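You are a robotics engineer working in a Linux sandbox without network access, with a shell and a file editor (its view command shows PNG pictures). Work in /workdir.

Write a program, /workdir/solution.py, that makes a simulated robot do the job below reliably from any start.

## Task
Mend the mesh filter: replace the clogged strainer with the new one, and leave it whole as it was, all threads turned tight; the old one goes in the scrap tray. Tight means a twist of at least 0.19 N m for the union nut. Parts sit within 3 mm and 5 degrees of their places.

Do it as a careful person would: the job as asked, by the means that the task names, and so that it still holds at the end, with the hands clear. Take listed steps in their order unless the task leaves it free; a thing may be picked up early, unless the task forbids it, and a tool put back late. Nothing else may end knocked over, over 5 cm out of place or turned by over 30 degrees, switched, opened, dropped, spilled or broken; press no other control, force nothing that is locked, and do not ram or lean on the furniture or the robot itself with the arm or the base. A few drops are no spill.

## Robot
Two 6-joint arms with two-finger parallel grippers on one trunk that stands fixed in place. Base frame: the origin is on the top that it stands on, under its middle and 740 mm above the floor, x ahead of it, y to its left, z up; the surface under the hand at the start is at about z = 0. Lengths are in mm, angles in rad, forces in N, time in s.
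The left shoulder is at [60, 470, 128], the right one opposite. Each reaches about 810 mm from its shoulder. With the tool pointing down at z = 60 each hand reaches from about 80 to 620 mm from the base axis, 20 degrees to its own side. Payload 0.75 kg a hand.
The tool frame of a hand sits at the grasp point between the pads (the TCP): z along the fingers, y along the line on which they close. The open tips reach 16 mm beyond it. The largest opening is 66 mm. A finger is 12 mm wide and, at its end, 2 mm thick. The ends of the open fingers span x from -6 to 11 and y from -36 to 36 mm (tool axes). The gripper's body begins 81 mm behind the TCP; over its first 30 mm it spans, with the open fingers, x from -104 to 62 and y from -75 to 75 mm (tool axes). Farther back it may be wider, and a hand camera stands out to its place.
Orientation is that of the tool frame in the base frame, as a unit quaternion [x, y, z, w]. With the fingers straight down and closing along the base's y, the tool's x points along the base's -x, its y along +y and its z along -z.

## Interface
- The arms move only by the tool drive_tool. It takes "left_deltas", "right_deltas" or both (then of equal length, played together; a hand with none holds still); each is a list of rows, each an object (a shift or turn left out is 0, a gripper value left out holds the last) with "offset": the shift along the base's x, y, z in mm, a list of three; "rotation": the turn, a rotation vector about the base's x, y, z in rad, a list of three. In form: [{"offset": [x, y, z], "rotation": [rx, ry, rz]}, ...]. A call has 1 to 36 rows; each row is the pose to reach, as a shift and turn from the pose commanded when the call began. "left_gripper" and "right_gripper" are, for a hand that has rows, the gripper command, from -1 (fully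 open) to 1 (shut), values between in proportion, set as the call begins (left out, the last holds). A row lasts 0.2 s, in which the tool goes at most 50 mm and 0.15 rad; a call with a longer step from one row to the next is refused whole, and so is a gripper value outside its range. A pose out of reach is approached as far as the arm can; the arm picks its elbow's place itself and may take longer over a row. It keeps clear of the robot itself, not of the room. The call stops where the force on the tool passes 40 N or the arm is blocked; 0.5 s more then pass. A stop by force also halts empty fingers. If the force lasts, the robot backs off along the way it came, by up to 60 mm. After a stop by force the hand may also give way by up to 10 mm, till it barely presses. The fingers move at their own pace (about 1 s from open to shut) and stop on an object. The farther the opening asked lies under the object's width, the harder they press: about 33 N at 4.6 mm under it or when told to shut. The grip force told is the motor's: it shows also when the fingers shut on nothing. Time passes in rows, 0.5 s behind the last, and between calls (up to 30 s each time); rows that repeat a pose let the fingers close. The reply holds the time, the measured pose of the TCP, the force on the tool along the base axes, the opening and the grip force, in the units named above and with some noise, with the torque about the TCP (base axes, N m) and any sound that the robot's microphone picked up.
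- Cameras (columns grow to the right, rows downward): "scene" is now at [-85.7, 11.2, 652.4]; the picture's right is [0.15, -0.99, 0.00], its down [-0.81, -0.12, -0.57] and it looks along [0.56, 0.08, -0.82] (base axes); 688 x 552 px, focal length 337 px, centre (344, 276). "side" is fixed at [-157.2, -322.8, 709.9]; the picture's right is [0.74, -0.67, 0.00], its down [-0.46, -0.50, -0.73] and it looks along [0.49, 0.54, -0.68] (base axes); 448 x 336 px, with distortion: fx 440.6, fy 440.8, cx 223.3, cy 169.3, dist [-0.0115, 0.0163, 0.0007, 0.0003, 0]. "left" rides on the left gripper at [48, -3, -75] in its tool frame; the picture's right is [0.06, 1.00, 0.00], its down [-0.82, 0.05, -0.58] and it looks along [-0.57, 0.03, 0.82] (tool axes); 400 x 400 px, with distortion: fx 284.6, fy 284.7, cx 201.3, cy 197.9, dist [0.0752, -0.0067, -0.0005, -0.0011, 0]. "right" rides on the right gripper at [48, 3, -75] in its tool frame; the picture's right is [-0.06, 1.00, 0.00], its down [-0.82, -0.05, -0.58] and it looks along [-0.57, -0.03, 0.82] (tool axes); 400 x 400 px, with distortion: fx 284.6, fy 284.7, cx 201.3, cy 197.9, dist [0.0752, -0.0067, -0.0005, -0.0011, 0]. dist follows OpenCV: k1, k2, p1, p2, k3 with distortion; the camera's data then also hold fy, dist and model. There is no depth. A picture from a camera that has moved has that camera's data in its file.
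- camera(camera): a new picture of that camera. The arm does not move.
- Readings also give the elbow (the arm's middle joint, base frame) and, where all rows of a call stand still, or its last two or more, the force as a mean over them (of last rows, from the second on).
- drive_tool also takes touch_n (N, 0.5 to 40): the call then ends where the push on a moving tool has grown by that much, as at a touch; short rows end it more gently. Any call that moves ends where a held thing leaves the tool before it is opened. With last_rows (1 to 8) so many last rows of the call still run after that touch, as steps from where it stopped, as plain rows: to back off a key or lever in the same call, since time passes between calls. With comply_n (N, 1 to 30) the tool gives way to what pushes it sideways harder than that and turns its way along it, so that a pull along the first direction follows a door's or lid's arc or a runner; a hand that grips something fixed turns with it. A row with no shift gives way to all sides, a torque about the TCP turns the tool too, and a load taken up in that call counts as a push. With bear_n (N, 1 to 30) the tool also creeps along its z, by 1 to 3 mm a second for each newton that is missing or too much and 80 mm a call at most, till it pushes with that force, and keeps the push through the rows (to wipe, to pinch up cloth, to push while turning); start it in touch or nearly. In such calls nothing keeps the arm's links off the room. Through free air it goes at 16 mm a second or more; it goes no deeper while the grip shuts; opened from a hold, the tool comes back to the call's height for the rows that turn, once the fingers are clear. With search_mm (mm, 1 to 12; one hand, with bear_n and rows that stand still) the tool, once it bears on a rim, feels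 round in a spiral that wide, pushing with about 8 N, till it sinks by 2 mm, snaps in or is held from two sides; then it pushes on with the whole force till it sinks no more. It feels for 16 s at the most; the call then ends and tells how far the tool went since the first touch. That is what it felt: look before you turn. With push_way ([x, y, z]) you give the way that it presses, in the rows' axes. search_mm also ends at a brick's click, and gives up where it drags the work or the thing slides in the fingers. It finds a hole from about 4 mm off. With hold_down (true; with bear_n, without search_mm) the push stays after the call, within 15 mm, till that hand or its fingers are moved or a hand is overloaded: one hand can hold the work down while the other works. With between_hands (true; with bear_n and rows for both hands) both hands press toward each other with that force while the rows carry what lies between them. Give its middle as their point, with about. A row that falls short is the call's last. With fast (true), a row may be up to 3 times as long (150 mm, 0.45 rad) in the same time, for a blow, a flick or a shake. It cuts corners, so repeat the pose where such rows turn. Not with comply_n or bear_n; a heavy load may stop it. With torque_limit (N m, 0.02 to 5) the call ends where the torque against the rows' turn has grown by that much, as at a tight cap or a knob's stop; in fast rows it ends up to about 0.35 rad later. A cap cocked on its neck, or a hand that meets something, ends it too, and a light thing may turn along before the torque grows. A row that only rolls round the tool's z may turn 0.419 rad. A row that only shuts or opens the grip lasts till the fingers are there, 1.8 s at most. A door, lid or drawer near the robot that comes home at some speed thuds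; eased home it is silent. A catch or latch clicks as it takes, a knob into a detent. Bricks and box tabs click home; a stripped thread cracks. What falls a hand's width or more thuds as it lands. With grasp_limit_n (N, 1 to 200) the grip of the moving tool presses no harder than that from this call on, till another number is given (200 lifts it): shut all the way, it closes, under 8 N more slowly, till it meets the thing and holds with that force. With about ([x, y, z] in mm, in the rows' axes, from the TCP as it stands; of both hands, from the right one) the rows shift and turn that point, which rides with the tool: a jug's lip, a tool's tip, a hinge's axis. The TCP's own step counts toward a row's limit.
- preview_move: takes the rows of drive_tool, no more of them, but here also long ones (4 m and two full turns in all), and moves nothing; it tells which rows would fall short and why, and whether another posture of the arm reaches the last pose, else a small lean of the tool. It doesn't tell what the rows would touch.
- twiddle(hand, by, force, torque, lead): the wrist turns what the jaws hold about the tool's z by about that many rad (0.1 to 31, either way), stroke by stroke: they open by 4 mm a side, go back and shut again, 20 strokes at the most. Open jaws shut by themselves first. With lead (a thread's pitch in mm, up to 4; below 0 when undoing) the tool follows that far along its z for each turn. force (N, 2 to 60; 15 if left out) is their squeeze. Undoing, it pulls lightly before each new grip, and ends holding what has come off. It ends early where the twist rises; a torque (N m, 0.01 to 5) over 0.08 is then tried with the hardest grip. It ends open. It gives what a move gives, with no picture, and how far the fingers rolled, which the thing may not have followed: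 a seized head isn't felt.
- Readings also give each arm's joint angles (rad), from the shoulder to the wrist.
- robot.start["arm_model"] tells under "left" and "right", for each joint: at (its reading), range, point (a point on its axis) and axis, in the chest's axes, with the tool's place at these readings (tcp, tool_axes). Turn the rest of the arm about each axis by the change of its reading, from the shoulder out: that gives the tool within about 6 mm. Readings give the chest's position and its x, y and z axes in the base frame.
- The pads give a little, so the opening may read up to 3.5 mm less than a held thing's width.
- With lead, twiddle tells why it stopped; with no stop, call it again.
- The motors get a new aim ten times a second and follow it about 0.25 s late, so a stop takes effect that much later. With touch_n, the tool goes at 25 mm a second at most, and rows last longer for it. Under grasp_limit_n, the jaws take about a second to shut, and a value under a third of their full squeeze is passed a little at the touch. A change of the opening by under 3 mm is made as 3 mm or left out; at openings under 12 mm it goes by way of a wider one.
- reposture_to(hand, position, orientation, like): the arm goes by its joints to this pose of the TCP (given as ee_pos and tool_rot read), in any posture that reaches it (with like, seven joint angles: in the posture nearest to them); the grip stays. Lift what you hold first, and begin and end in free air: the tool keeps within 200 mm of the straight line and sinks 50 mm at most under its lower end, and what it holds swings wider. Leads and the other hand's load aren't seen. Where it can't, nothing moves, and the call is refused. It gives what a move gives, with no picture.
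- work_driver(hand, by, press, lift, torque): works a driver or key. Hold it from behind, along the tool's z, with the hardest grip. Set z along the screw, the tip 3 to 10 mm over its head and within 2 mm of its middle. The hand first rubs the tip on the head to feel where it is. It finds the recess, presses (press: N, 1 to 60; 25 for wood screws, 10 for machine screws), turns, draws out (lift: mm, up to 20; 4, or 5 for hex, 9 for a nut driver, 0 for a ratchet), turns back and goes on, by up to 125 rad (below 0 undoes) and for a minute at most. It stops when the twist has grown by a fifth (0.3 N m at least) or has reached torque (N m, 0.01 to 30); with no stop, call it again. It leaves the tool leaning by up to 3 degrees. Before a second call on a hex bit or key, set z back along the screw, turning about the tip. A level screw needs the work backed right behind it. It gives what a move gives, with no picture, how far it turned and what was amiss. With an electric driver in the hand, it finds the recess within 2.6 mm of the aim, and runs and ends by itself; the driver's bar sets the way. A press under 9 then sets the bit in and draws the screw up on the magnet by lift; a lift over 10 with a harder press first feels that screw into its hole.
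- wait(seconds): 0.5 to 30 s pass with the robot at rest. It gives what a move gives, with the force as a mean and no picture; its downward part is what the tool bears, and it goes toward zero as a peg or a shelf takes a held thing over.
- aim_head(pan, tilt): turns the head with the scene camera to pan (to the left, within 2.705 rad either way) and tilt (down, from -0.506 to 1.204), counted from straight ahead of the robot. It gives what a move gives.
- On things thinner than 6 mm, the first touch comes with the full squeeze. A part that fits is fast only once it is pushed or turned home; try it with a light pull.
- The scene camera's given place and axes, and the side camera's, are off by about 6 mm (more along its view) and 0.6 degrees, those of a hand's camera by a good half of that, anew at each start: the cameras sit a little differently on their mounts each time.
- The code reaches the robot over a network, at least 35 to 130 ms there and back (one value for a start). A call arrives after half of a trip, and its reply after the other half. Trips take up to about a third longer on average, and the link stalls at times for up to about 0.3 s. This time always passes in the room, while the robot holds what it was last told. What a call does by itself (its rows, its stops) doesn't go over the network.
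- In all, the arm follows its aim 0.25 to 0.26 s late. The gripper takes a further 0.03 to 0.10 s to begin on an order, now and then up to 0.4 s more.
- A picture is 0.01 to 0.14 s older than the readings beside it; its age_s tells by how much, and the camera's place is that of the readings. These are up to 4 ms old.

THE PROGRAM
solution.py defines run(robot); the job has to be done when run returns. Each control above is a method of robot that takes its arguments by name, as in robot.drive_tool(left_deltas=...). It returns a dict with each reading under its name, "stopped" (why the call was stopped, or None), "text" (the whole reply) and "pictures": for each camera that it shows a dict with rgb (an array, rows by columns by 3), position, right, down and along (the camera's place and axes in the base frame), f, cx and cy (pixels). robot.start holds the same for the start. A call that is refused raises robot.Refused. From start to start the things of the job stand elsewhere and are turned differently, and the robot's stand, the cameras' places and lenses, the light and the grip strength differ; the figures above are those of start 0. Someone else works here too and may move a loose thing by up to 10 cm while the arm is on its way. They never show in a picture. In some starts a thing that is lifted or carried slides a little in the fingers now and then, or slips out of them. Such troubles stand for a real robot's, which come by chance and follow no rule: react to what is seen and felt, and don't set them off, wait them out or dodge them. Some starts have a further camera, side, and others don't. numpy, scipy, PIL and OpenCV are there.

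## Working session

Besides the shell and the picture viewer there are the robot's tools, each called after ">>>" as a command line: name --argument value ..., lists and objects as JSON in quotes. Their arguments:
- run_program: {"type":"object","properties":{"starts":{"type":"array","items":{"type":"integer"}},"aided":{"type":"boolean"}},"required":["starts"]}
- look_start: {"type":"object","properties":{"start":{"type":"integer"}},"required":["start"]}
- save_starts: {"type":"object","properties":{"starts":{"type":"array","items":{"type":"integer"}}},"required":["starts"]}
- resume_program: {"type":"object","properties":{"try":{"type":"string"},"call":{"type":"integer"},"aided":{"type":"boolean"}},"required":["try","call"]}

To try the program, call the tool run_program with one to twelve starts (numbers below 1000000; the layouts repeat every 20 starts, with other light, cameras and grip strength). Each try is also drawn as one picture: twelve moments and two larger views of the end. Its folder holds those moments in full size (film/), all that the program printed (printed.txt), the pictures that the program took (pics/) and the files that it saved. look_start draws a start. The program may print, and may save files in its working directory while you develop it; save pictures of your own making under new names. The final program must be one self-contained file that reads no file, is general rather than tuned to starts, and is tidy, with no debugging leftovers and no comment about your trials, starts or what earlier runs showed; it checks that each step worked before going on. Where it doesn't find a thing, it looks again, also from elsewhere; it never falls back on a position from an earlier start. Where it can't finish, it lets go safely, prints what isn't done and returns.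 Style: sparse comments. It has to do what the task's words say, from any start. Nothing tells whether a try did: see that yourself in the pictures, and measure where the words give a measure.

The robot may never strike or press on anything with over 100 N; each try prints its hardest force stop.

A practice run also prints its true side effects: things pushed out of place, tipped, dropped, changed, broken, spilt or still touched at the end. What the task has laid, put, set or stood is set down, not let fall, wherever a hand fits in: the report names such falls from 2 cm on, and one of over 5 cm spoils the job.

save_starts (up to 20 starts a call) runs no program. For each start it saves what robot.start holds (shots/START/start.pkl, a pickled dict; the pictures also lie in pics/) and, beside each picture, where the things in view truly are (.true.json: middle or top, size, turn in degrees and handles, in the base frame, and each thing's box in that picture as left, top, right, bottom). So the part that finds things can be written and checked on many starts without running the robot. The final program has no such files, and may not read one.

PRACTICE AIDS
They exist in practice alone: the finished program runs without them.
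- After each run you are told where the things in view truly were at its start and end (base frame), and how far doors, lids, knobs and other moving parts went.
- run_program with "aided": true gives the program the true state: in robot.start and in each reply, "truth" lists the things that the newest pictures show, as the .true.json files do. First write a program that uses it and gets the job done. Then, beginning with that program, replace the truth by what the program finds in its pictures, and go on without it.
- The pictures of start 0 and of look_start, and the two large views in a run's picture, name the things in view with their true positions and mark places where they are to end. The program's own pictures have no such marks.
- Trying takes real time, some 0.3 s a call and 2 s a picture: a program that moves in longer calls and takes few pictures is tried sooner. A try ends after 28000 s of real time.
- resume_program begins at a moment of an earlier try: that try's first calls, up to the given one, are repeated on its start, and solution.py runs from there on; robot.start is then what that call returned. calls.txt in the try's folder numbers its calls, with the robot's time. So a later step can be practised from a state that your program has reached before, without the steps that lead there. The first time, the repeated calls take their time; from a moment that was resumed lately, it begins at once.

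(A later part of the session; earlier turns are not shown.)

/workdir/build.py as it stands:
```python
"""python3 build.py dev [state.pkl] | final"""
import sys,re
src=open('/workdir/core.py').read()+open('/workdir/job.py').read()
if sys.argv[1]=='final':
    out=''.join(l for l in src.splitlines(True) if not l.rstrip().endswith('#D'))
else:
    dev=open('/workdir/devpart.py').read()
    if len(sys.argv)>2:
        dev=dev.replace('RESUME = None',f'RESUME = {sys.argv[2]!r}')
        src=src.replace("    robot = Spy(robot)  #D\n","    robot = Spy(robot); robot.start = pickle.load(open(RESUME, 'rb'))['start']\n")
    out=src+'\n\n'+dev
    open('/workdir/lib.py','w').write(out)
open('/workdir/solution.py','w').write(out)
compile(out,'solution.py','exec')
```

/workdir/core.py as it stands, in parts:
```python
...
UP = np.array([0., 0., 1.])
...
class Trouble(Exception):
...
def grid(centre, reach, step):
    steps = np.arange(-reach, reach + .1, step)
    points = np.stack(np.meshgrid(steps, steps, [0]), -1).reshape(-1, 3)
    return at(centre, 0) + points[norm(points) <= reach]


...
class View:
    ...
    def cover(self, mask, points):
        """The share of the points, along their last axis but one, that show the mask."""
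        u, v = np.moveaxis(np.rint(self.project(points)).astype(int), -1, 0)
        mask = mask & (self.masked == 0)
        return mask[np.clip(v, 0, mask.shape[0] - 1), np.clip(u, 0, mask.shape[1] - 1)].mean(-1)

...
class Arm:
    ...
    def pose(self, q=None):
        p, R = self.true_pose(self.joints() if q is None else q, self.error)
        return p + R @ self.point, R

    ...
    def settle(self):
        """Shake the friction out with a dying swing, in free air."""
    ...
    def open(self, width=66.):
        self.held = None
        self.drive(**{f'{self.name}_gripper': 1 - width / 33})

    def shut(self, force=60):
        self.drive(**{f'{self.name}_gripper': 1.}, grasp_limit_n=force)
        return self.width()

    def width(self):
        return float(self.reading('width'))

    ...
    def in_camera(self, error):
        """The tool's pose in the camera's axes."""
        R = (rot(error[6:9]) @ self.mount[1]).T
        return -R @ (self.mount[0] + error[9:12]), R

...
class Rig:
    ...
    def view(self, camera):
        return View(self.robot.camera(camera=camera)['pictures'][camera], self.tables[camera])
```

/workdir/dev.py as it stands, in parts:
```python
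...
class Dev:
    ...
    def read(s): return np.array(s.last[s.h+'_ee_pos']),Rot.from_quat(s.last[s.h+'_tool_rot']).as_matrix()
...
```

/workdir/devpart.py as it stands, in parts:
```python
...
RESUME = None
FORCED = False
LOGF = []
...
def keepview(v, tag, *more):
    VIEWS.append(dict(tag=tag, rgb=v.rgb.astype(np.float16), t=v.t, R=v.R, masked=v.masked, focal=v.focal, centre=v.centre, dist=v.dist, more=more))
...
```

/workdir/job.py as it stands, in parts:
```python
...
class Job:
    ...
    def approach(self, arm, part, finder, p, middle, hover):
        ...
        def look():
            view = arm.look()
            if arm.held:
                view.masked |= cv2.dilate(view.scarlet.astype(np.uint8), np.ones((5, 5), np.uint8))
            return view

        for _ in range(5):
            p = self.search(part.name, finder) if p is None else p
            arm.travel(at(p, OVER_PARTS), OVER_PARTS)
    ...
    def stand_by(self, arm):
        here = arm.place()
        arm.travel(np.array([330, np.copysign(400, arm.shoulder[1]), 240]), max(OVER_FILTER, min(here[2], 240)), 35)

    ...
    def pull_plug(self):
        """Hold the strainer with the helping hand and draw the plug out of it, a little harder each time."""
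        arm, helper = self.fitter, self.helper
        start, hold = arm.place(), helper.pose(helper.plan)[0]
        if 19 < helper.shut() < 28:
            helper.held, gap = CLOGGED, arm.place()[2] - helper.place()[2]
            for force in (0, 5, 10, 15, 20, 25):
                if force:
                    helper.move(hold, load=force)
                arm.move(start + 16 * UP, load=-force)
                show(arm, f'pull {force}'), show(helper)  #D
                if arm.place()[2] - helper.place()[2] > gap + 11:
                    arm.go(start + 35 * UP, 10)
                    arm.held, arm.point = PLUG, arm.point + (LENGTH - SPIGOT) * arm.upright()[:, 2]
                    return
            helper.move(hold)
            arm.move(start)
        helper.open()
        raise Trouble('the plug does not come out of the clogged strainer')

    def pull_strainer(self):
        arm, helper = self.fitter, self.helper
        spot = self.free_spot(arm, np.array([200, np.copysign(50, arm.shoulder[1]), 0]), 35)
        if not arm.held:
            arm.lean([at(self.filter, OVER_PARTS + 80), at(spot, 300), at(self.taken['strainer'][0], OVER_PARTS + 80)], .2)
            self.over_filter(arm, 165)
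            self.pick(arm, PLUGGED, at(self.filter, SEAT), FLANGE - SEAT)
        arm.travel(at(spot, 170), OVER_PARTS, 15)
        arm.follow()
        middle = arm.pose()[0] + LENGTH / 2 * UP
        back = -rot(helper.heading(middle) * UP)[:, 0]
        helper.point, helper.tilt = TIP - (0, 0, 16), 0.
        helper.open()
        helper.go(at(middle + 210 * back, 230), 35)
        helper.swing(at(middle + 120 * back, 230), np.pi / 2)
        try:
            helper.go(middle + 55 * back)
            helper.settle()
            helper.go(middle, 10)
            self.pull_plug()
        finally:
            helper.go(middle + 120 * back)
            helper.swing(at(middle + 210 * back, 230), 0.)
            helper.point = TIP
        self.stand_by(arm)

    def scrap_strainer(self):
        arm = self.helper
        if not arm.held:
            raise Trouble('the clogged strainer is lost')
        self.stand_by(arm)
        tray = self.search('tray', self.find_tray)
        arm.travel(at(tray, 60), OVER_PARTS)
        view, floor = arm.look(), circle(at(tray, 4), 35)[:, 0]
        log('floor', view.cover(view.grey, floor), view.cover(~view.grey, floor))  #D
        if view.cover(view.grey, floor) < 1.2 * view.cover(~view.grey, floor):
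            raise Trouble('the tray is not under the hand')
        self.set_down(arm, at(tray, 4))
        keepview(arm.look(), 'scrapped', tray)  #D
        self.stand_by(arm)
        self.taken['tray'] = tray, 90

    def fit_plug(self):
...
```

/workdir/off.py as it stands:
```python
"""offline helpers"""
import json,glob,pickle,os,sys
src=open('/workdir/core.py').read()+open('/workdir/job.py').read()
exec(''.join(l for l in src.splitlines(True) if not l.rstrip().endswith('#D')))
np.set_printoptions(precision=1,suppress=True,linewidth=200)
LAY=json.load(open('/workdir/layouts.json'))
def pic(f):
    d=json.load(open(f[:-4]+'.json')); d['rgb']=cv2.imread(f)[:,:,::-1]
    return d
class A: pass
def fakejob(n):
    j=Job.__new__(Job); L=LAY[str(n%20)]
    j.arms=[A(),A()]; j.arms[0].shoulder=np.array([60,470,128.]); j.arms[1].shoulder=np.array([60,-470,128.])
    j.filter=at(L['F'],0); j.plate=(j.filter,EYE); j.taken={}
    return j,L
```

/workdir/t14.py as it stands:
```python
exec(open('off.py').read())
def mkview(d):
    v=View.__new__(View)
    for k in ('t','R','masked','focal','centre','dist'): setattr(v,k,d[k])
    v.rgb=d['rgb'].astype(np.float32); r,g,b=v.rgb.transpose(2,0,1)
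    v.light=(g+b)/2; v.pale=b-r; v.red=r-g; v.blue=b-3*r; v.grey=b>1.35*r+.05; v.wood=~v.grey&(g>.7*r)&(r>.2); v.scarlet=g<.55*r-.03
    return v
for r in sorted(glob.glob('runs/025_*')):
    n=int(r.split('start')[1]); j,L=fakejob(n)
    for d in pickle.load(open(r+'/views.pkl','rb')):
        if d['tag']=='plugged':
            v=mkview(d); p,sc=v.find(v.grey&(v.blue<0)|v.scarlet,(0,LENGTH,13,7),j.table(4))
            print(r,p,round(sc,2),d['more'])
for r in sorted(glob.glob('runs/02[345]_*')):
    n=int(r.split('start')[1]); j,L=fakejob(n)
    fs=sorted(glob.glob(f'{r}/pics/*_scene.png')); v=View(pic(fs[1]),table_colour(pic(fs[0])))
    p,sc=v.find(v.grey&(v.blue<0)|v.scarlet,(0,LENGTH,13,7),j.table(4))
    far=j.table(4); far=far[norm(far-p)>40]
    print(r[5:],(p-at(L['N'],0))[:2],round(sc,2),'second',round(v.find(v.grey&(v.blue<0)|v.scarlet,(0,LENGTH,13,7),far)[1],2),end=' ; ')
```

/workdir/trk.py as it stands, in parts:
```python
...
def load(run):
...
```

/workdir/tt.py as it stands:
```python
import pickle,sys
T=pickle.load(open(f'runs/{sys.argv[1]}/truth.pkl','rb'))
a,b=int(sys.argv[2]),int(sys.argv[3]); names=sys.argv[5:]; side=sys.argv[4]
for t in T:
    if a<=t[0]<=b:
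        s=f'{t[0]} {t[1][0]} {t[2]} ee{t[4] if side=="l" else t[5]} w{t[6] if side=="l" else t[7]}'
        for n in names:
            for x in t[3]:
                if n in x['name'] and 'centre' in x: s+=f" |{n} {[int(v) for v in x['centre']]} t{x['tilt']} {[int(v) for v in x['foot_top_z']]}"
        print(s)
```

```bash
cd /workdir && cat > t15.py <<'EOF'
exec(open('t14.py').read().split('for r in')[0])
for r in sorted(glob.glob('runs/025_*')):
    for d in pickle.load(open(r+'/views.pkl','rb')):
        if d['tag']=='scrapped':
            v=mkview(d); t=d['more'][0]; pts=grid(t,35,4)+17*UP
            print(r, round(v.cover(~v.grey,pts),2), round(v.cover(v.grey,pts),2))
EOF
python3 t15.py; grep -h "follow" runs/025_*/log.txt | awk '{print $3,$4}' | sort | uniq -c; grep -h "follow bowl" runs/025_*/log.txt | head -60
```

```text
runs/025_start142930 0.41 0.48
runs/025_start200 0.41 0.5
runs/025_start201 0.39 0.5
runs/025_start202 0.38 0.51
runs/025_start206 0.39 0.49
runs/025_start208 0.42 0.46
runs/025_start211 0.39 0.51
runs/025_start218 0.43 0.47
runs/025_start26587 0.39 0.52
runs/025_start318703 0.36 0.51
runs/025_start993451 0.41 0.47
     36 bowl foot
     12 plug foot
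     23 plugged strainer
87 follow bowl foot [ 2.18  0.34 -0.78] tilt [-0.09 -1.12] 64 0.69 w 12.6
221 follow bowl foot [ 0.57  1.06 -0.35] tilt [-0.1  -0.37] 54 0.58 w 12.6
230 follow bowl foot [ 0.67 -0.34 -0.63] tilt [ 0.1  -0.23] 49 0.53 w 12.6
87 follow bowl foot [ 1.51  0.32 -0.99] tilt [ 0.09 -0.79] 57 0.7 w 12.6
217 follow bowl foot [ 2.95  1.24 -0.25] tilt [-0.81 -1.48] 58 0.7 w 12.6
228 follow bowl foot [-2.18 -1.16  0.08] tilt [0.04 1.39] 52 0.63 w 12.6
87 follow bowl foot [ 1.58  0.54 -0.11] tilt [-0.15 -1.06] 60 0.67 w 12.6
223 follow bowl foot [0.73 1.32 0.13] tilt [-0.41 -0.2 ] 57 0.63 w 12.6
234 follow bowl foot [ 0.08 -0.08  0.24] tilt [-0.4  -0.12] 52 0.57 w 12.6
92 follow bowl foot [ 2.11  0.68 -1.12] tilt [-0.3  -1.76] 63 0.69 w 12.8
216 follow bowl foot [ 2.41 -0.52 -0.42] tilt [-0.18 -0.8 ] 56 0.63 w 12.8
229 follow bowl foot [ 0.04 -0.03  0.29] tilt [-0.17 -0.18] 57 0.64 w 12.8
111 follow bowl foot [ 1.15 -0.35 -0.91] tilt [-0.14 -1.64] 65 0.72 w 12.7
85 follow bowl foot [ 1.76 -0.02 -0.12] tilt [-0.03 -2.31] 61 0.66 w 12.4
223 follow bowl foot [ 2.34  0.06 -0.42] tilt [-0.03 -0.76] 63 0.68 w 12.4
236 follow bowl foot [ 0.43 -0.15 -0.08] tilt [ 0.04 -0.25] 56 0.6 w 12.4
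88 follow bowl foot [ 1.83 -0.17 -0.04] tilt [ 0.09 -0.9 ] 60 0.67 w 12.5
219 follow bowl foot [ 0.88 -0.13  0.12] tilt [-0.05 -0.22] 61 0.68 w 12.5
232 follow bowl foot [ 0.51  0.02 -0.22] tilt [-0.13 -0.3 ] 54 0.61 w 12.5
87 follow bowl foot [ 1.4   0.15 -0.48] tilt [ 0.31 -1.08] 64 0.69 w 12.5
230 follow bowl foot [ 1.79 -1.1  -0.75] tilt [ 0.48 -0.55] 57 0.63 w 12.5
241 follow bowl foot [ 0.62  0.36 -0.42] tilt [ 0.25 -0.28] 49 0.53 w 12.5
253 follow bowl foot [-3.29  3.38 -0.77] tilt [-1.71  1.61] 42 0.45 w 12.7
265 follow bowl foot [ 2.9  -4.42  1.63] tilt [ 1.37 -2.37] 59 0.63 w 12.7
86 follow bowl foot [ 2.01 -0.78 -0.98] tilt [ 0.54 -2.29] 70 0.74 w 12.4
227 follow bowl foot [ 2.34 -0.77 -1.19] tilt [ 0.51 -0.77] 61 0.68 w 12.4
240 follow bowl foot [ 0.58  0.26 -0.2 ] tilt [ 0.39 -0.3 ] 56 0.62 w 12.4
90 follow bowl foot [1.33 1.19 0.09] tilt [-0.55 -1.  ] 59 0.63 w 12.8
217 follow bowl foot [1.39 1.39 0.67] tilt [-0.71 -0.29] 60 0.65 w 12.8
230 follow bowl foot [ 0.23  0.15 -0.02] tilt [-0.82 -0.11] 59 0.63 w 12.8
89 follow bowl foot [ 1.73  0.7  -0.45] tilt [-0.53 -1.19] 67 0.72 w 12.6
230 follow bowl foot [ 1.17  0.73 -0.71] tilt [-0.29 -0.32] 61 0.66 w 12.6
243 follow bowl foot [ 0.45  0.22 -0.13] tilt [-0.5  -0.29] 60 0.65 w 12.6
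88 follow bowl foot [ 1.88 -0.88 -0.9 ] tilt [ 0.49 -2.32] 65 0.71 w 12.6
231 follow bowl foot [ 2.45 -1.61  0.04] tilt [ 0.86 -0.76] 58 0.64 w 12.6
240 follow bowl foot [-0.02  0.05  0.16] tilt [ 0.83 -0.05] 57 0.63 w 12.6
```

```bash
cd /workdir && python3 - <<'EOF'
def sub(f,a,b):
    s=open(f).read(); assert s.count(a)==1,(a,s.count(a)); open(f,'w').write(s.replace(a,b))
sub('job.py',"""        keepview(arm.look(), 'scrapped', tray)  #D
        self.stand_by(arm)
        self.taken['tray'] = tray, 90
""","""        view = arm.look()
        keepview(view, 'scrapped', tray)  #D
        self.stand_by(arm)
        self.taken['tray'] = tray, 90
        if view.cover(~view.grey, grid(tray, 35, 4) + 17 * UP) < .08:
            raise Trouble('the clogged strainer does not lie in the tray')
""")
EOF
python3 build.py dev && echo ok
```

```text
ok
```

>>> run_program --starts '[204,211,218,303,305,309,312,313,314,315,316,319]' --aided true

```text
start 204: the program ran to its end; ended at 514 s after 303 calls; force stops 0; side effects: none; picture: runs/026_start204/film.png
truly, at the start (base frame, mm): new strainer middle [411.0, -202.0, 31.0], turned 175.0 degrees; swirl plug middle [330.0, 0.0, 117.0], turned -90.0 degrees; filter bowl middle [330.0, 0.0, 103.0], turned -90.0 degrees; light guard sleeve middle [330.0, 0.0, 99.0], turned -90.0 degrees; union nut middle [330.0, 0.0, 57.0], turned -90.0 degrees; sieve scrap top [266.0, 201.0, 4.0], turned -110.0 degrees; scrap tray middle [266.0, 201.0, 15.0], turned -110.0 degrees; filter leaflet middle [557.0, 110.0, 133.0], turned -76.0 degrees
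truly, at the end (base frame, mm): new strainer middle [330.0, 0.0, 81.0], turned -161.0 degrees; swirl plug middle [330.0, 0.0, 117.0], turned -89.0 degrees; filter bowl middle [330.0, 1.0, 103.0], turned -163.0 degrees; light guard sleeve middle [330.0, 0.0, 99.0], turned -162.0 degrees; union nut middle [330.0, 0.0, 57.0], turned -167.0 degrees; clogged strainer middle [267.0, 205.0, 17.0], turned -142.0 degrees; sieve scrap top [266.0, 201.0, 4.0], turned -110.0 degrees; scrap tray middle [266.0, 201.0, 15.0], turned -110.0 degrees; filter leaflet middle [557.0, 110.0, 133.0], turned -76.0 degrees

start 211: the program ran to its end; ended at 515 s after 311 calls; force stops 0; side effects: none; picture: runs/026_start211/film.png
truly, at the start (base frame, mm): new strainer middle [418.0, -204.0, 31.0], turned -58.0 degrees; swirl plug middle [330.0, 50.0, 117.0], turned -90.0 degrees; filter bowl middle [330.0, 50.0, 103.0], turned -90.0 degrees; light guard sleeve middle [330.0, 50.0, 99.0], turned -90.0 degrees; union nut middle [330.0, 50.0, 57.0], turned -90.0 degrees; sieve scrap top [208.0, 317.0, 4.0], turned -123.0 degrees; scrap tray middle [208.0, 317.0, 15.0], turned -123.0 degrees; filter leaflet middle [562.0, 61.0, 133.0], turned -88.0 degrees
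truly, at the end (base frame, mm): new strainer middle [330.0, 50.0, 81.0], turned -31.0 degrees; swirl plug middle [330.0, 50.0, 117.0], turned -86.0 degrees; filter bowl middle [330.0, 49.0, 103.0], turned -26.0 degrees; light guard sleeve middle [330.0, 49.0, 99.0], turned 177.0 degrees; union nut middle [330.0, 50.0, 57.0], turned 178.0 degrees; clogged strainer middle [211.0, 322.0, 17.0], turned -135.0 degrees; sieve scrap top [208.0, 317.0, 4.0], turned -123.0 degrees; scrap tray middle [208.0, 317.0, 15.0], turned -123.0 degrees; filter leaflet middle [562.0, 61.0, 133.0], turned -88.0 degrees

start 218: the program ran to its end; ended at 504 s after 307 calls; force stops 0; side effects: none; picture: runs/026_start218/film.png
truly, at the start (base frame, mm): new strainer middle [314.0, -85.0, 31.0], turned -152.0 degrees; swirl plug middle [330.0, 50.0, 117.0], turned -90.0 degrees; filter bowl middle [330.0, 50.0, 103.0], turned -90.0 degrees; light guard sleeve middle [330.0, 50.0, 99.0], turned -90.0 degrees; union nut middle [330.0, 50.0, 57.0], turned -90.0 degrees; sieve scrap top [403.0, 301.0, 4.0], turned -91.0 degrees; scrap tray middle [403.0, 301.0, 15.0], turned -91.0 degrees; filter leaflet middle [562.0, -46.0, 133.0], turned -100.0 degrees
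truly, at the end (base frame, mm): new strainer middle [330.0, 50.0, 81.0], turned -145.0 degrees; swirl plug middle [330.0, 50.0, 117.0], turned -88.0 degrees; filter bowl middle [330.0, 50.0, 103.0], turned 31.0 degrees; light guard sleeve middle [330.0, 50.0, 99.0], turned 171.0 degrees; union nut middle [330.0, 50.0, 57.0], turned 170.0 degrees; clogged strainer middle [399.0, 292.0, 16.0], turned 64.0 degrees; sieve scrap top [403.0, 301.0, 4.0], turned -91.0 degrees; scrap tray middle [403.0, 301.0, 15.0], turned -91.0 degrees

start 303: the program ran to its end; ended at 479 s after 294 calls; force stops 0; side effects: none; picture: runs/026_start303/film.png
truly, at the start (base frame, mm): new strainer middle [392.0, -83.0, 31.0], turned -17.0 degrees; swirl plug middle [280.0, -150.0, 117.0], turned -90.0 degrees; filter bowl middle [280.0, -150.0, 103.0], turned -90.0 degrees; light guard sleeve middle [280.0, -150.0, 99.0], turned -90.0 degrees; union nut middle [280.0, -150.0, 57.0], turned -90.0 degrees; clogged strainer middle [280.0, -150.0, 81.0], turned -90.0 degrees; sieve scrap top [158.0, 96.0, 4.0], turned -107.0 degrees; filter leaflet middle [559.0, -234.0, 133.0], turned -101.0 degrees
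truly, at the end (base frame, mm): new strainer middle [280.0, -150.0, 81.0], turned -11.0 degrees; swirl plug middle [280.0, -150.0, 117.0], turned -89.0 degrees; filter bowl middle [279.0, -150.0, 103.0], turned 155.0 degrees; light guard sleeve middle [280.0, -150.0, 99.0], turned -127.0 degrees; union nut middle [280.0, -150.0, 57.0], turned 112.0 degrees; clogged strainer middle [164.0, 91.0, 17.0], turned 16.0 degrees; sieve scrap top [158.0, 96.0, 4.0], turned -107.0 degrees; filter leaflet middle [559.0, -234.0, 133.0], turned -101.0 degrees; scrap tray middle [158.0, 96.0, 15.0], turned -107.0 degrees

start 305: the program ran to its end; ended at 487 s after 294 calls; force stops 0; side effects: none; picture: runs/026_start305/film.png
truly, at the start (base frame, mm): new strainer middle [62.0, -125.0, 31.0], turned -17.0 degrees; swirl plug middle [230.0, -100.0, 117.0], turned -90.0 degrees; filter bowl middle [230.0, -100.0, 103.0], turned -90.0 degrees; light guard sleeve middle [230.0, -100.0, 99.0], turned -90.0 degrees; union nut middle [230.0, -100.0, 57.0], turned -90.0 degrees; sieve scrap top [104.0, 156.0, 4.0], turned -58.0 degrees; filter leaflet middle [403.0, -31.0, 133.0], turned -88.0 degrees
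truly, at the end (base frame, mm): new strainer middle [230.0, -100.0, 81.0], turned -40.0 degrees; swirl plug middle [230.0, -101.0, 117.0], turned -87.0 degrees; filter bowl middle [229.0, -100.0, 103.0], turned -73.0 degrees; light guard sleeve middle [230.0, -100.0, 99.0], turned -147.0 degrees; union nut middle [230.0, -100.0, 57.0], turned -165.0 degrees; clogged strainer middle [108.0, 151.0, 17.0], turned 10.0 degrees; sieve scrap top [104.0, 156.0, 4.0], turned -58.0 degrees; filter leaflet middle [403.0, -31.0, 133.0], turned -88.0 degrees; scrap tray middle [104.0, 156.0, 15.0], turned -58.0 degrees

start 309: the program ran to its end; ended at 508 s after 298 calls; force stops 0; side effects: none; picture: runs/026_start309/film.png
truly, at the start (base frame, mm): new strainer middle [388.0, -136.0, 31.0], turned -50.0 degrees; swirl plug middle [280.0, -150.0, 117.0], turned -90.0 degrees; filter bowl middle [280.0, -150.0, 103.0], turned -90.0 degrees; light guard sleeve middle [280.0, -150.0, 99.0], turned -90.0 degrees; union nut middle [280.0, -150.0, 57.0], turned -90.0 degrees; clogged strainer middle [280.0, -150.0, 81.0], turned -90.0 degrees; sieve scrap top [198.0, 124.0, 4.0], turned -96.0 degrees; filter leaflet middle [563.0, -136.0, 133.0], turned -89.0 degrees
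truly, at the end (base frame, mm): new strainer middle [280.0, -150.0, 81.0], turned -40.0 degrees; swirl plug middle [279.0, -150.0, 117.0], turned -90.0 degrees; filter bowl middle [280.0, -150.0, 103.0], turned -94.0 degrees; light guard sleeve middle [280.0, -150.0, 99.0], turned -176.0 degrees; union nut middle [280.0, -150.0, 57.0], turned -178.0 degrees; clogged strainer middle [197.0, 125.0, 17.0], turned 22.0 degrees; sieve scrap top [197.0, 124.0, 4.0], turned -96.0 degrees; filter leaflet middle [563.0, -136.0, 133.0], turned -89.0 degrees; scrap tray middle [197.0, 124.0, 15.0], turned -96.0 degrees

start 312: the program ran to its end; ended at 507 s after 318 calls; force stops 0; side effects: none; picture: runs/026_start312/film.png
truly, at the start (base frame, mm): new strainer middle [312.0, 17.0, 31.0], turned 171.0 degrees; swirl plug middle [180.0, 0.0, 117.0], turned -90.0 degrees; filter bowl middle [180.0, 0.0, 103.0], turned -90.0 degrees; light guard sleeve middle [180.0, 0.0, 99.0], turned -90.0 degrees; union nut middle [180.0, 0.0, 57.0], turned -90.0 degrees; sieve scrap top [274.0, 278.0, 4.0], turned -86.0 degrees; scrap tray middle [274.0, 278.0, 15.0], turned -86.0 degrees; filter leaflet middle [495.0, 77.0, 133.0], turned -88.0 degrees
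truly, at the end (base frame, mm): new strainer middle [180.0, 0.0, 81.0], turned -175.0 degrees; swirl plug middle [180.0, 0.0, 117.0], turned -90.0 degrees; filter bowl middle [180.0, 0.0, 103.0], turned -130.0 degrees; light guard sleeve middle [180.0, 0.0, 99.0], turned 130.0 degrees; union nut middle [180.0, 0.0, 57.0], turned 129.0 degrees; clogged strainer middle [273.0, 284.0, 16.0], turned 46.0 degrees; sieve scrap top [279.0, 282.0, 4.0], turned -86.0 degrees; scrap tray middle [279.0, 282.0, 15.0], turned -86.0 degrees; filter leaflet middle [495.0, 77.0, 133.0], turned -88.0 degrees

start 313: the program ran to its end; ended at 334 s after 186 calls; force stops 0; side effects: none; picture: runs/026_start313/film.png
truly, at the start (base frame, mm): new strainer middle [267.0, -240.0, 31.0], turned -95.0 degrees; swirl plug middle [230.0, -100.0, 117.0], turned -90.0 degrees; filter bowl middle [230.0, -100.0, 103.0], turned -90.0 degrees; light guard sleeve middle [230.0, -100.0, 99.0], turned -90.0 degrees; union nut middle [230.0, -100.0, 57.0], turned -90.0 degrees; sieve scrap top [270.0, 171.0, 4.0], turned -94.0 degrees; filter leaflet middle [484.0, -211.0, 133.0], turned -75.0 degrees; scrap tray middle [270.0, 171.0, 15.0], turned -94.0 degrees
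truly, at the end (base frame, mm): new strainer middle [267.0, -240.0, 31.0], turned -95.0 degrees; swirl plug middle [139.0, -48.0, 67.0], turned -75.0 degrees; filter bowl middle [161.0, -240.0, 53.0], turned -77.0 degrees; light guard sleeve middle [161.0, -239.0, 51.0], turned -167.0 degrees; union nut middle [161.0, -241.0, 9.0], turned -162.0 degrees; clogged strainer middle [139.0, -48.0, 31.0], turned -75.0 degrees; sieve scrap top [270.0, 171.0, 4.0], turned -94.0 degrees; filter leaflet middle [484.0, -211.0, 133.0], turned -75.0 degrees; scrap tray middle [270.0, 171.0, 15.0], turned -94.0 degrees
Trouble (take out the clogged strainer and pull its plug): the plug does not come out of the clogged strainer.
Trouble (take out the clogged strainer and pull its plug): the plug does not come out of the clogged strainer.
Trouble (take out the clogged strainer and pull its plug): the plug does not come out of the clogged strainer.
Trouble (take out the clogged strainer and pull its plug): the plug does not come out of the clogged strainer.
Not done: take out the clogged strainer and pull its plug; lay the clogged strainer in the tray; plug the new strainer; seat the new strainer; put the bowl back; tighten the union nut

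start 314: the program ran to its end; ended at 468 s after 286 calls; force stops 0; side effects: none; picture: runs/026_start314/film.png
truly, at the start (base frame, mm): new strainer middle [243.0, -260.0, 31.0], turned -42.0 degrees; swirl plug middle [230.0, -50.0, 117.0], turned -90.0 degrees; filter bowl middle [230.0, -50.0, 103.0], turned -90.0 degrees; light guard sleeve middle [230.0, -50.0, 99.0], turned -90.0 degrees; union nut middle [230.0, -50.0, 57.0], turned -90.0 degrees; sieve scrap top [100.0, 184.0, 4.0], turned -57.0 degrees; filter leaflet middle [486.0, -46.0, 133.0], turned -107.0 degrees; scrap tray middle [100.0, 184.0, 15.0], turned -57.0 degrees
truly, at the end (base frame, mm): new strainer middle [230.0, -50.0, 81.0], turned -22.0 degrees; swirl plug middle [230.0, -51.0, 117.0], turned -89.0 degrees; filter bowl middle [230.0, -49.0, 103.0], turned 64.0 degrees; light guard sleeve middle [231.0, -50.0, 99.0], turned 152.0 degrees; union nut middle [230.0, -50.0, 57.0], turned 153.0 degrees; clogged strainer middle [110.0, 177.0, 17.0], turned -171.0 degrees; sieve scrap top [99.0, 183.0, 4.0], turned -57.0 degrees; scrap tray middle [99.0, 183.0, 15.0], turned -57.0 degrees; filter leaflet middle [486.0, -46.0, 133.0], turned -107.0 degrees

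start 315: the program ran to its end; ended at 467 s after 294 calls; force stops 0; side effects: none; picture: runs/026_start315/film.png
truly, at the start (base frame, mm): new strainer middle [268.0, -228.0, 31.0], turned 137.0 degrees; swirl plug middle [230.0, -100.0, 117.0], turned -90.0 degrees; filter bowl middle [230.0, -100.0, 103.0], turned -90.0 degrees; light guard sleeve middle [230.0, -100.0, 99.0], turned -90.0 degrees; union nut middle [230.0, -100.0, 57.0], turned -90.0 degrees; sieve scrap top [181.0, 115.0, 4.0], turned -123.0 degrees; filter leaflet middle [483.0, -40.0, 133.0], turned -97.0 degrees
truly, at the end (base frame, mm): new strainer middle [230.0, -100.0, 81.0], turned 153.0 degrees; swirl plug middle [230.0, -100.0, 117.0], turned -89.0 degrees; filter bowl middle [230.0, -99.0, 103.0], turned -93.0 degrees; light guard sleeve middle [231.0, -100.0, 99.0], turned -160.0 degrees; union nut middle [230.0, -100.0, 57.0], turned -165.0 degrees; clogged strainer middle [181.0, 111.0, 17.0], turned 19.0 degrees; sieve scrap top [181.0, 114.0, 4.0], turned -123.0 degrees; scrap tray middle [181.0, 114.0, 15.0], turned -123.0 degrees; filter leaflet middle [483.0, -40.0, 133.0], turned -97.0 degrees

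start 316: the program ran to its end; ended at 479 s after 296 calls; force stops 0; side effects: none; picture: runs/026_start316/film.png
truly, at the start (base frame, mm): new strainer middle [324.0, -217.0, 31.0], turned 100.0 degrees; swirl plug middle [330.0, -100.0, 117.0], turned -90.0 degrees; filter bowl middle [330.0, -100.0, 103.0], turned -90.0 degrees; light guard sleeve middle [330.0, -100.0, 99.0], turned -90.0 degrees; union nut middle [330.0, -100.0, 57.0], turned -90.0 degrees; sieve scrap top [187.0, 87.0, 4.0], turned -56.0 degrees; scrap tray middle [187.0, 87.0, 15.0], turned -56.0 degrees; filter leaflet middle [573.0, -162.0, 133.0], turned -88.0 degrees
truly, at the end (base frame, mm): new strainer middle [330.0, -100.0, 81.0], turned 109.0 degrees; swirl plug middle [330.0, -101.0, 117.0], turned -92.0 degrees; filter bowl middle [330.0, -100.0, 103.0], turned -80.0 degrees; light guard sleeve middle [330.0, -100.0, 99.0], turned -166.0 degrees; union nut middle [330.0, -100.0, 57.0], turned -167.0 degrees; clogged strainer middle [188.0, 93.0, 17.0], turned 19.0 degrees; sieve scrap top [187.0, 87.0, 4.0], turned -56.0 degrees; filter leaflet middle [573.0, -162.0, 133.0], turned -88.0 degrees; scrap tray middle [187.0, 87.0, 15.0], turned -56.0 degrees

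start 319: the program ran to its end; ended at 494 s after 307 calls; force stops 0; side effects: none; picture: runs/026_start319/film.png
truly, at the start (base frame, mm): new strainer middle [251.0, -251.0, 31.0], turned 76.0 degrees; swirl plug middle [280.0, -100.0, 117.0], turned -90.0 degrees; filter bowl middle [280.0, -100.0, 103.0], turned -90.0 degrees; light guard sleeve middle [280.0, -100.0, 99.0], turned -90.0 degrees; union nut middle [280.0, -100.0, 57.0], turned -90.0 degrees; clogged strainer middle [280.0, -100.0, 81.0], turned -90.0 degrees; sieve scrap top [274.0, 147.0, 4.0], turned -94.0 degrees; filter leaflet middle [463.0, -78.0, 133.0], turned -86.0 degrees
truly, at the end (base frame, mm): new strainer middle [280.0, -101.0, 81.0], turned 87.0 degrees; swirl plug middle [280.0, -101.0, 117.0], turned -89.0 degrees; filter bowl middle [280.0, -100.0, 103.0], turned -59.0 degrees; light guard sleeve middle [280.0, -100.0, 99.0], turned -171.0 degrees; union nut middle [280.0, -100.0, 57.0], turned -170.0 degrees; clogged strainer middle [287.0, 149.0, 16.0], turned -146.0 degrees; sieve scrap top [274.0, 147.0, 4.0], turned -94.0 degrees; scrap tray middle [274.0, 147.0, 15.0], turned -94.0 degrees; filter leaflet middle [463.0, -78.0, 133.0], turned -86.0 degrees
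Trouble (put the bowl back): the bowl slipped out of the fingers.
```

```bash
cd /workdir && sed -n '/===== take out/,$p' runs/026_start313/log.txt | grep -v "^ *File\|^    \(step\|raise\|self\)\|true " | cut -c1-190 | head -70
```

```text
===== take out the clogged strainer and pull its plug call 93 time 171.0 real 268
search free spot [143.08 -52.98   0.  ]
   plate 43 1.0 [-0.1   0.1   0.04]
      rehearse [-1.25 -1.65 -0.81]
      rehearse [ 0.49 -0.09  0.44]
108 touch [ 233.08 -102.98  115.99] r [ 232.55 -103.89  116.11] tilt [ 0. -0.] F [-0.7 -2.4  7.6] Tz -0.04 w 18.6
109 pinch r [ 233.51 -103.61  116.39] tilt [ 0.01 -0.  ] F [ 0.9 -0.2 11.3] Tz 0.05 w 12.5
114 follow plugged strainer foot [ 1.09  0.03 -0.56] tilt [0.01 0.  ] 29 0.88 w 12.5
TROUBLE Traceback (most recent call last):
    ~~~~^^
    ~~~~~~~~~~~~~~^^
<run_path>.Trouble: the plug does not come out of the clogged strainer

126 end r [139.95 -51.17 168.69] tilt [-0.    0.01] F [-1.2 -1.4 -0.2] Tz 0.04 w 12.5
126 end l [ 97.4  151.32 213.05] tilt [ 0.01 -0.05] F [-1.9  7.2 -4.6] Tz 0.04 w 66.1
===== take out the clogged strainer and pull its plug call 127 time 231.1 real 329
search free spot [143.08 -52.98   0.  ]
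130 follow plugged strainer foot [ 0.11  0.01 -0.15] tilt [0.01 0.  ] 28 0.85 w 12.5
TROUBLE Traceback (most recent call last):
    ~~~~^^
    ~~~~~~~~~~~~~~^^
<run_path>.Trouble: the plug does not come out of the clogged strainer

142 end r [141.94 -55.29 173.35] tilt [ 0. -0.] F [ 0.5  4.1 -0.6] Tz 0.02 w 12.5
142 end l [ 98.81 152.62 216.34] tilt [ 0.02 -0.05] F [-0.8  7.2 -4.4] Tz 0.01 w 66.1
===== take out the clogged strainer and pull its plug call 143 time 259.9 real 361
search free spot [143.08 -52.98   0.  ]
146 follow plugged strainer foot [-0.    0.01 -0.02] tilt [0.01 0.  ] 28 0.85 w 12.5
TROUBLE Traceback (most recent call last):
    ~~~~^^
    ~~~~~~~~~~~~~~^^
<run_path>.Trouble: the plug does not come out of the clogged strainer

158 end r [143.16 -54.27 177.18] tilt [ 0.01 -0.  ] F [ 0.   2.5 -0.7] Tz 0.03 w 12.5
158 end l [ 98.99 151.72 214.23] tilt [ 0.01 -0.05] F [-1.5  7.4 -4.4] Tz -0.01 w 65.7
===== take out the clogged strainer and pull its plug call 159 time 288.4 real 394
search free spot [143.08 -52.98   0.  ]
162 follow plugged strainer foot [ 0.04  0.01 -0.07] tilt [0.01 0.  ] 28 0.85 w 12.5
TROUBLE Traceback (most recent call last):
    ~~~~^^
    ~~~~~~~~~~~~~~^^
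<run_path>.Trouble: the plug does not come out of the clogged strainer

174 end r [142.97 -50.55 173.34] tilt [0.01 0.01] F [ 0.  -2.1 -0.2] Tz 0.03 w 12.5
174 end l [100.34 151.88 213.32] tilt [ 0.01 -0.04] F [-1.4  8.  -4.5] Tz 0.0 w 65.7
search free spot [143.08 -52.98   0.  ]
178 follow plugged strainer foot [ 0.03 -0.05 -0.16] tilt [0.01 0.  ] 30 0.88 w 12.5
180 press 3 r [142.94 -52.94  -0.14] tilt [-0. -0.] F [-0.3  1.7  8. ] Tz 0.05 w 12.5
181 eased r [142.3  -51.22  -0.19] tilt [0. 0.] F [0.2 0.1 3.1] Tz 0.03 w 12.5
===== end call 186 time 334.2 real 440
```

```bash
cd /workdir && sed -n '/===== put the bowl/,/===== tighten/p' runs/026_start319/log.txt | grep -v "^ *File\|^    \(step\|raise\|self\)" | cut -c1-190 | head -70
```

```text
===== put the bowl back call 193 time 316.9 real 443
   bowl on filter 0.0
   bowl [ 168.67 -191.03    0.  ] 1.0 1.0
search bowl [ 168.67 -191.03    0.  ]
   bowl on filter 0.0
   bowl [ 171.58 -192.48    0.  ] 1.0 1.0
   outline bowl [ 172.4  -191.81    0.  ] moved [0.82 0.68 0.  ] 55 0.65
   outline bowl [ 172.35 -192.04    0.  ] moved [-0.05 -0.24  0.  ] 48 0.59
      rehearse [-0.53 -0.18  0.11]
205 touch [ 172.35 -192.04   92.5 ] r [ 173.12 -191.23   93.57] tilt [ 0. -0.] F [-0.2  0.4 11.9] Tz 0.07 w 18.7
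206 pinch r [ 172.3  -190.77   94.18] tilt [0. 0.] F [-0.6 -2.  14.6] Tz -0.05 w 12.9
   # 208 drive_tool stopped in row 5 (right hand): the held thing left the tool; the commanded pose is now the measured one
TROUBLE Traceback (most recent call last):
    ~~~~^^
    arm.travel(at(self.filter, OVER_PARTS), OVER_PARTS, 15)
    ~~~~~~~~~~^^^^^^^^^^^^^^^^^^^^^^^^^^^^^^^^^^^^^^^^^^^^^
    ~~~~~~~^^^^^^^^^^^^^^^^^^^^^^^^
    stopped = self.move(p, step)
    stopped = self.drive(commands[i:i + 36], **options)
<run_path>.Trouble: the bowl slipped out of the fingers

208 end r [ 172.89 -192.24  163.42] tilt [0. 0.] F [1.5 1.6 2.3] Tz -0.02 w 0.0
208 end l [328.99 400.85 248.16] tilt [0.02 0.  ] F [ 0.2  0.  -0.4] Tz -0.01 w 39.4
      true new strainer [280.0, -100.0, 81.0] yaw 87.0 tilt 0 [50.0, 112.0]
      true swirl plug [280.0, -101.0, 117.0] yaw -89.0 tilt 0 [104.0, 129.0]
      true filter bowl [175.0, -197.0, 53.0] yaw -56.0 tilt 0 [0.0, 106.0]
      true light guard sleeve [175.0, -197.0, 51.0] yaw -162.0 tilt 0 [18.0, 84.0]
      true union nut [175.0, -197.0, 9.0] yaw -162.0 tilt 0 [0.0, 18.0]
      true clogged strainer [287.0, 149.0, 16.0] yaw -146.0 tilt 90 [-2.0, 35.0]
      true sieve scrap None yaw -94.0 tilt None None
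      true filter leaflet [463.0, -78.0, 133.0] yaw -86.0 tilt 0 [0.0, 265.0]
      true scrap tray [274.0, 147.0, 15.0] yaw -94.0 tilt 0 [0.0, 30.0]
===== put the bowl back call 209 time 335.0 real 460
   bowl on filter 0.0
   bowl [ 174.5  -194.36    0.  ] 1.0 1.0
search bowl [ 174.5  -194.36    0.  ]
   bowl on filter 0.0
   bowl [ 176.17 -196.7     0.  ] 1.0 1.0
   outline bowl [ 176.33 -197.26    0.  ] moved [ 0.16 -0.56  0.  ] 45 0.56
   outline bowl [ 176.16 -197.03    0.  ] moved [-0.17  0.23  0.  ] 45 0.57
      rehearse [-0.55 -1.75  0.19]
      rehearse [-0.01 -0.49 -0.31]
225 touch [ 176.16 -197.03   92.5 ] r [ 176.28 -196.51   93.1 ] tilt [ 0. -0.] F [ 0.8  1.5 11.2] Tz -0.02 w 18.7
226 pinch r [ 176.39 -196.27   93.9 ] tilt [0. 0.] F [-1.4 -2.3 14.1] Tz -0.01 w 12.9
231 follow bowl foot [1.61 0.91 0.35] tilt [-0.52  0.19] 59 0.66 w 12.9
      rehearse [-0.51 -2.51  1.14]
      rehearse [ 0.16 -0.98  0.23]
      rehearse [0.49 0.11 1.02]
      rehearse [-1.01  0.25 -1.28]
240 feel [0. 0. 0.] r [ 281.35 -102.42  112.76] tilt [-0. -0.] F [4.  5.7 2.7] Tz -0.03 w 12.9
241 press 6 r [ 280.48 -103.63  109.25] tilt [-0.01 -0.  ] F [2.2 3.  2.6] Tz 0.02 w 12.9
244 follow bowl foot [0.05 0.41 0.47] tilt [-0.79 -0.16] 56 0.62 w 12.9
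      rehearse [-1.08 -2.69  0.37]
      rehearse [-0.53 -0.69 -0.16]
      rehearse [0.67 0.02 0.35]
      rehearse [-0.71  0.26 -0.37]
253 feel [0. 0. 0.] r [ 280.75 -102.04   53.33] tilt [-0. -0.] F [1.3 1.2 3.8] Tz 0.02 w 12.9
254 press 6 r [ 280.36 -101.11   50.13] tilt [-0. -0.] F [ 3.5  6.  14.1] Tz -0.02 w 12.9
255 press 8 r [ 280.88 -100.27   50.16] tilt [ 0.01 -0.  ] F [-2.1 -4.8 11.3] Tz -0.03 w 12.9
256 press 0 r [ 280.77 -100.32   50.16] tilt [ 0.01 -0.  ] F [-1.  -0.4  6.8] Tz -0.02 w 12.9
      true filter bowl [280.0, -101.0, 103.0] yaw -63.0 tilt 0 [50.0, 156.0]
      true light guard sleeve [280.0, -100.0, 105.0] yaw -170.0 tilt 0 [72.0, 138.0]
      true union nut [280.0, -100.0, 63.0] yaw -169.0 tilt 0 [54.0, 72.0]
===== tighten the union nut call 259 time 399.2 real 544
```

```bash
cd /workdir && python3 tt.py 026_start313 113 126 l plug clog; python3 tt.py 026_start319 203 210 r bowl nut; sed -n '114,127p' runs/026_start313/calls.txt | cut -c1-220; ls runs/026_start313/film runs/026_start313/pics | tr '\n' ' '; grep -h " l \[" runs/02[56]_*/log.txt | grep -v "press\|nut\|turned\|eased\|touch\|pinch\|feel\|end\|lift" | awk '{print $NF}' | tr '\n' ' '
```

```text
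113 d 201.6 ee[312.6, 406.9, 264.5] w66.1 |plug [136, -49, 235] t1 [222, 248] |clog [136, -50, 199] t1 [168, 231]
114 c None eeNone wNone |plug [136, -49, 235] t1 [222, 248] |clog [137, -50, 199] t1 [168, 231]
115 d 202.5 ee[312.6, 406.9, 264.5] w66.1 |plug [136, -49, 235] t1 [222, 248] |clog [137, -49, 199] t1 [168, 231]
116 d 205.8 ee[116.8, 146.6, 228.8] w66.1 |plug [136, -49, 235] t1 [222, 248] |clog [137, -49, 200] t1 [168, 231]
117 d 210.4 ee[116.7, 44.7, 226.1] w66.1 |plug [136, -48, 235] t1 [223, 248] |clog [137, -49, 200] t1 [169, 231]
118 d 211.8 ee[112.7, -17.8, 192.2] w66.1 |plug [136, -48, 235] t1 [223, 248] |clog [137, -49, 200] t1 [169, 231]
119 d 214.4 ee[112.3, -20.0, 191.8] w66.1 |plug [136, -48, 235] t1 [223, 248] |clog [137, -49, 200] t1 [169, 231]
120 d 217.1 ee[113.6, -16.6, 193.3] w66.1 |plug [136, -48, 235] t1 [223, 248] |clog [137, -48, 200] t1 [169, 231]
121 d 219.7 ee[116.0, -19.1, 192.0] w66.1 |plug [136, -48, 235] t1 [223, 248] |clog [137, -48, 200] t1 [169, 231]
122 d 221.7 ee[119.3, -71.7, 192.5] w66.1 |plug [136, -48, 235] t1 [223, 248] |clog [137, -48, 200] t1 [169, 231]
123 d 223.3 ee[124.9, -72.0, 191.5] w17.5 |plug [134, -48, 235] t1 [223, 248] |clog [134, -48, 200] t1 [168, 231]
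124 d 224.7 ee[120.1, -72.5, 190.5] w66.1 |plug [134, -48, 235] t1 [223, 248] |clog [135, -48, 200] t1 [168, 231]
125 d 226.5 ee[105.0, 43.1, 200.4] w66.1 |plug [134, -48, 235] t1 [223, 248] |clog [135, -48, 200] t1 [168, 231]
126 d 231.1 ee[102.2, 143.1, 230.1] w66.1 |plug [135, -48, 235] t1 [222, 248] |clog [135, -48, 200] t1 [168, 231]
203 d 328.0 ee[175.8, -195.6, 115.2] w25.7 |bowl [171, -192, 53] t0 [0, 106] |nut [171, -192, 9] t0 [0, 18]
204 d 328.9 ee[175.8, -195.6, 115.0] w18.7 |bowl [171, -192, 53] t0 [0, 106] |nut [171, -192, 9] t0 [0, 18]
205 d 329.9 ee[176.0, -195.0, 111.4] w18.7 |bowl [171, -192, 53] t1 [0, 107] |nut [171, -192, 9] t0 [0, 18]
206 d 330.9 ee[175.2, -194.6, 112.0] w12.9 |bowl [172, -192, 53] t1 [0, 107] |nut [171, -192, 9] t0 [0, 18]
207 d 332.9 ee[176.0, -196.1, 126.9] w12.9 |bowl [172, -193, 68] t1 [15, 121] |nut [172, -193, 22] t1 [12, 31]
208 d 335.0 ee[175.6, -196.5, 181.2] w0.0 |bowl [175, -197, 53] t0 [0, 106] |nut [175, -197, 9] t0 [0, 18]
209 c None eeNone wNone |bowl [175, -197, 53] t0 [0, 106] |nut [175, -197, 9] t0 [0, 18]
210 c None eeNone wNone |bowl [175, -197, 53] t0 [0, 106] |nut [175, -197, 9] t0 [0, 18]
114 201.7 s camera
115 202.5 s drive_tool
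116 205.8 s drive_tool
117 210.4 s drive_tool
118 211.8 s drive_tool
119 214.4 s drive_tool
120 217.1 s drive_tool
121 219.7 s drive_tool
122 221.7 s drive_tool
123 223.3 s drive_tool
124 224.7 s drive_tool
125 226.5 s drive_tool
126 231.1 s drive_tool
127 231.3 s camera
runs/026_start313/film: 00_0s.png 01_8s.png 02_46s.png 03_72s.png 04_98s.png 05_129s.png 06_157s.png 07_192s.png 08_231s.png 09_260s.png 10_317s.png 11_334s.png  runs/026_start313/pics: 000_left.json 000_left.png 000_right.json 000_right.png 000_scene.json 000_scene.png 000_side.json 000_side.png 006_scene.json 006_scene.png 007_scene.json 007_scene.png 008_scene.json 008_scene.png 010_left.json 010_left.png 013_left.json 013_left.png 016_left.json 016_left.png 019_left.json 019_left.png 021_left.json 021_left.png 025_right.json 025_right.png 028_right.json 028_right.png 031_right.json 031_right.png 034_right.json 034_right.png 036_right.json 036_right.png 044_right.json 044_right.png 086_scene.json 086_scene.png 087_scene.json 087_scene.png 088_scene.json 088_scene.png 094_right.json 094_right.png 109_right.json 109_right.png 117_scene.json 117_scene.png 125_right.json 125_right.png 139_right.json 139_right.png 155_scene.json 155_scene.png 156_scene.json 156_scene.png 158_right.json 158_right.png 173_scene.json 173_scene.png 174_scene.json 174_scene.png 176_right.json 176_right.png 190_scene.json 190_scene.png 191_scene.json 191_scene.png 193_right.json 193_right.png 207_scene.json 207_scene.png 208_scene.json 208_scene.png 210_right.json 210_right.png 22.8 22.5 22.5 22.5 21.0 21.0 22.7 22.6 22.0 22.0 22.0 22.0 22.0 22.0 22.0 21.4 21.4 22.6 22.6 22.6 22.5 22.6 22.6 22.6 20.4 20.4 20.1 22.7 22.7 22.7 22.5 22.4 22.3 22.8 22.8 22.8 23.2 23.2 21.3 21.2 21.2 21.2 21.7 21.7 21.7 21.8 22.1 22.1 22.1 22.1 21.7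 21.7 24.4 24.4 24.4 21.4 21.4 
```

```bash
cd /workdir && python3 - <<'EOF'
def sub(f,a,b):
    s=open(f).read(); assert s.count(a)==1,(a,s.count(a)); open(f,'w').write(s.replace(a,b))
sub('job.py',"""        if 19 < helper.shut() < 28:
""","""        if 14 < helper.shut() < 28:
            keepview(helper.look(), 'helper grip', arm.pose(), helper.pose(), helper.width(), helper.in_camera(helper.error))  #D
""")
sub('job.py',"""            helper.settle()
""","""            helper.settle()
            keepview(helper.look(), 'helper near', arm.pose(), helper.pose())  #D
""")
sub('devpart.py',"FORCED = False","FORCED = True")
EOF
python3 build.py dev && echo ok
```

```text
ok
```

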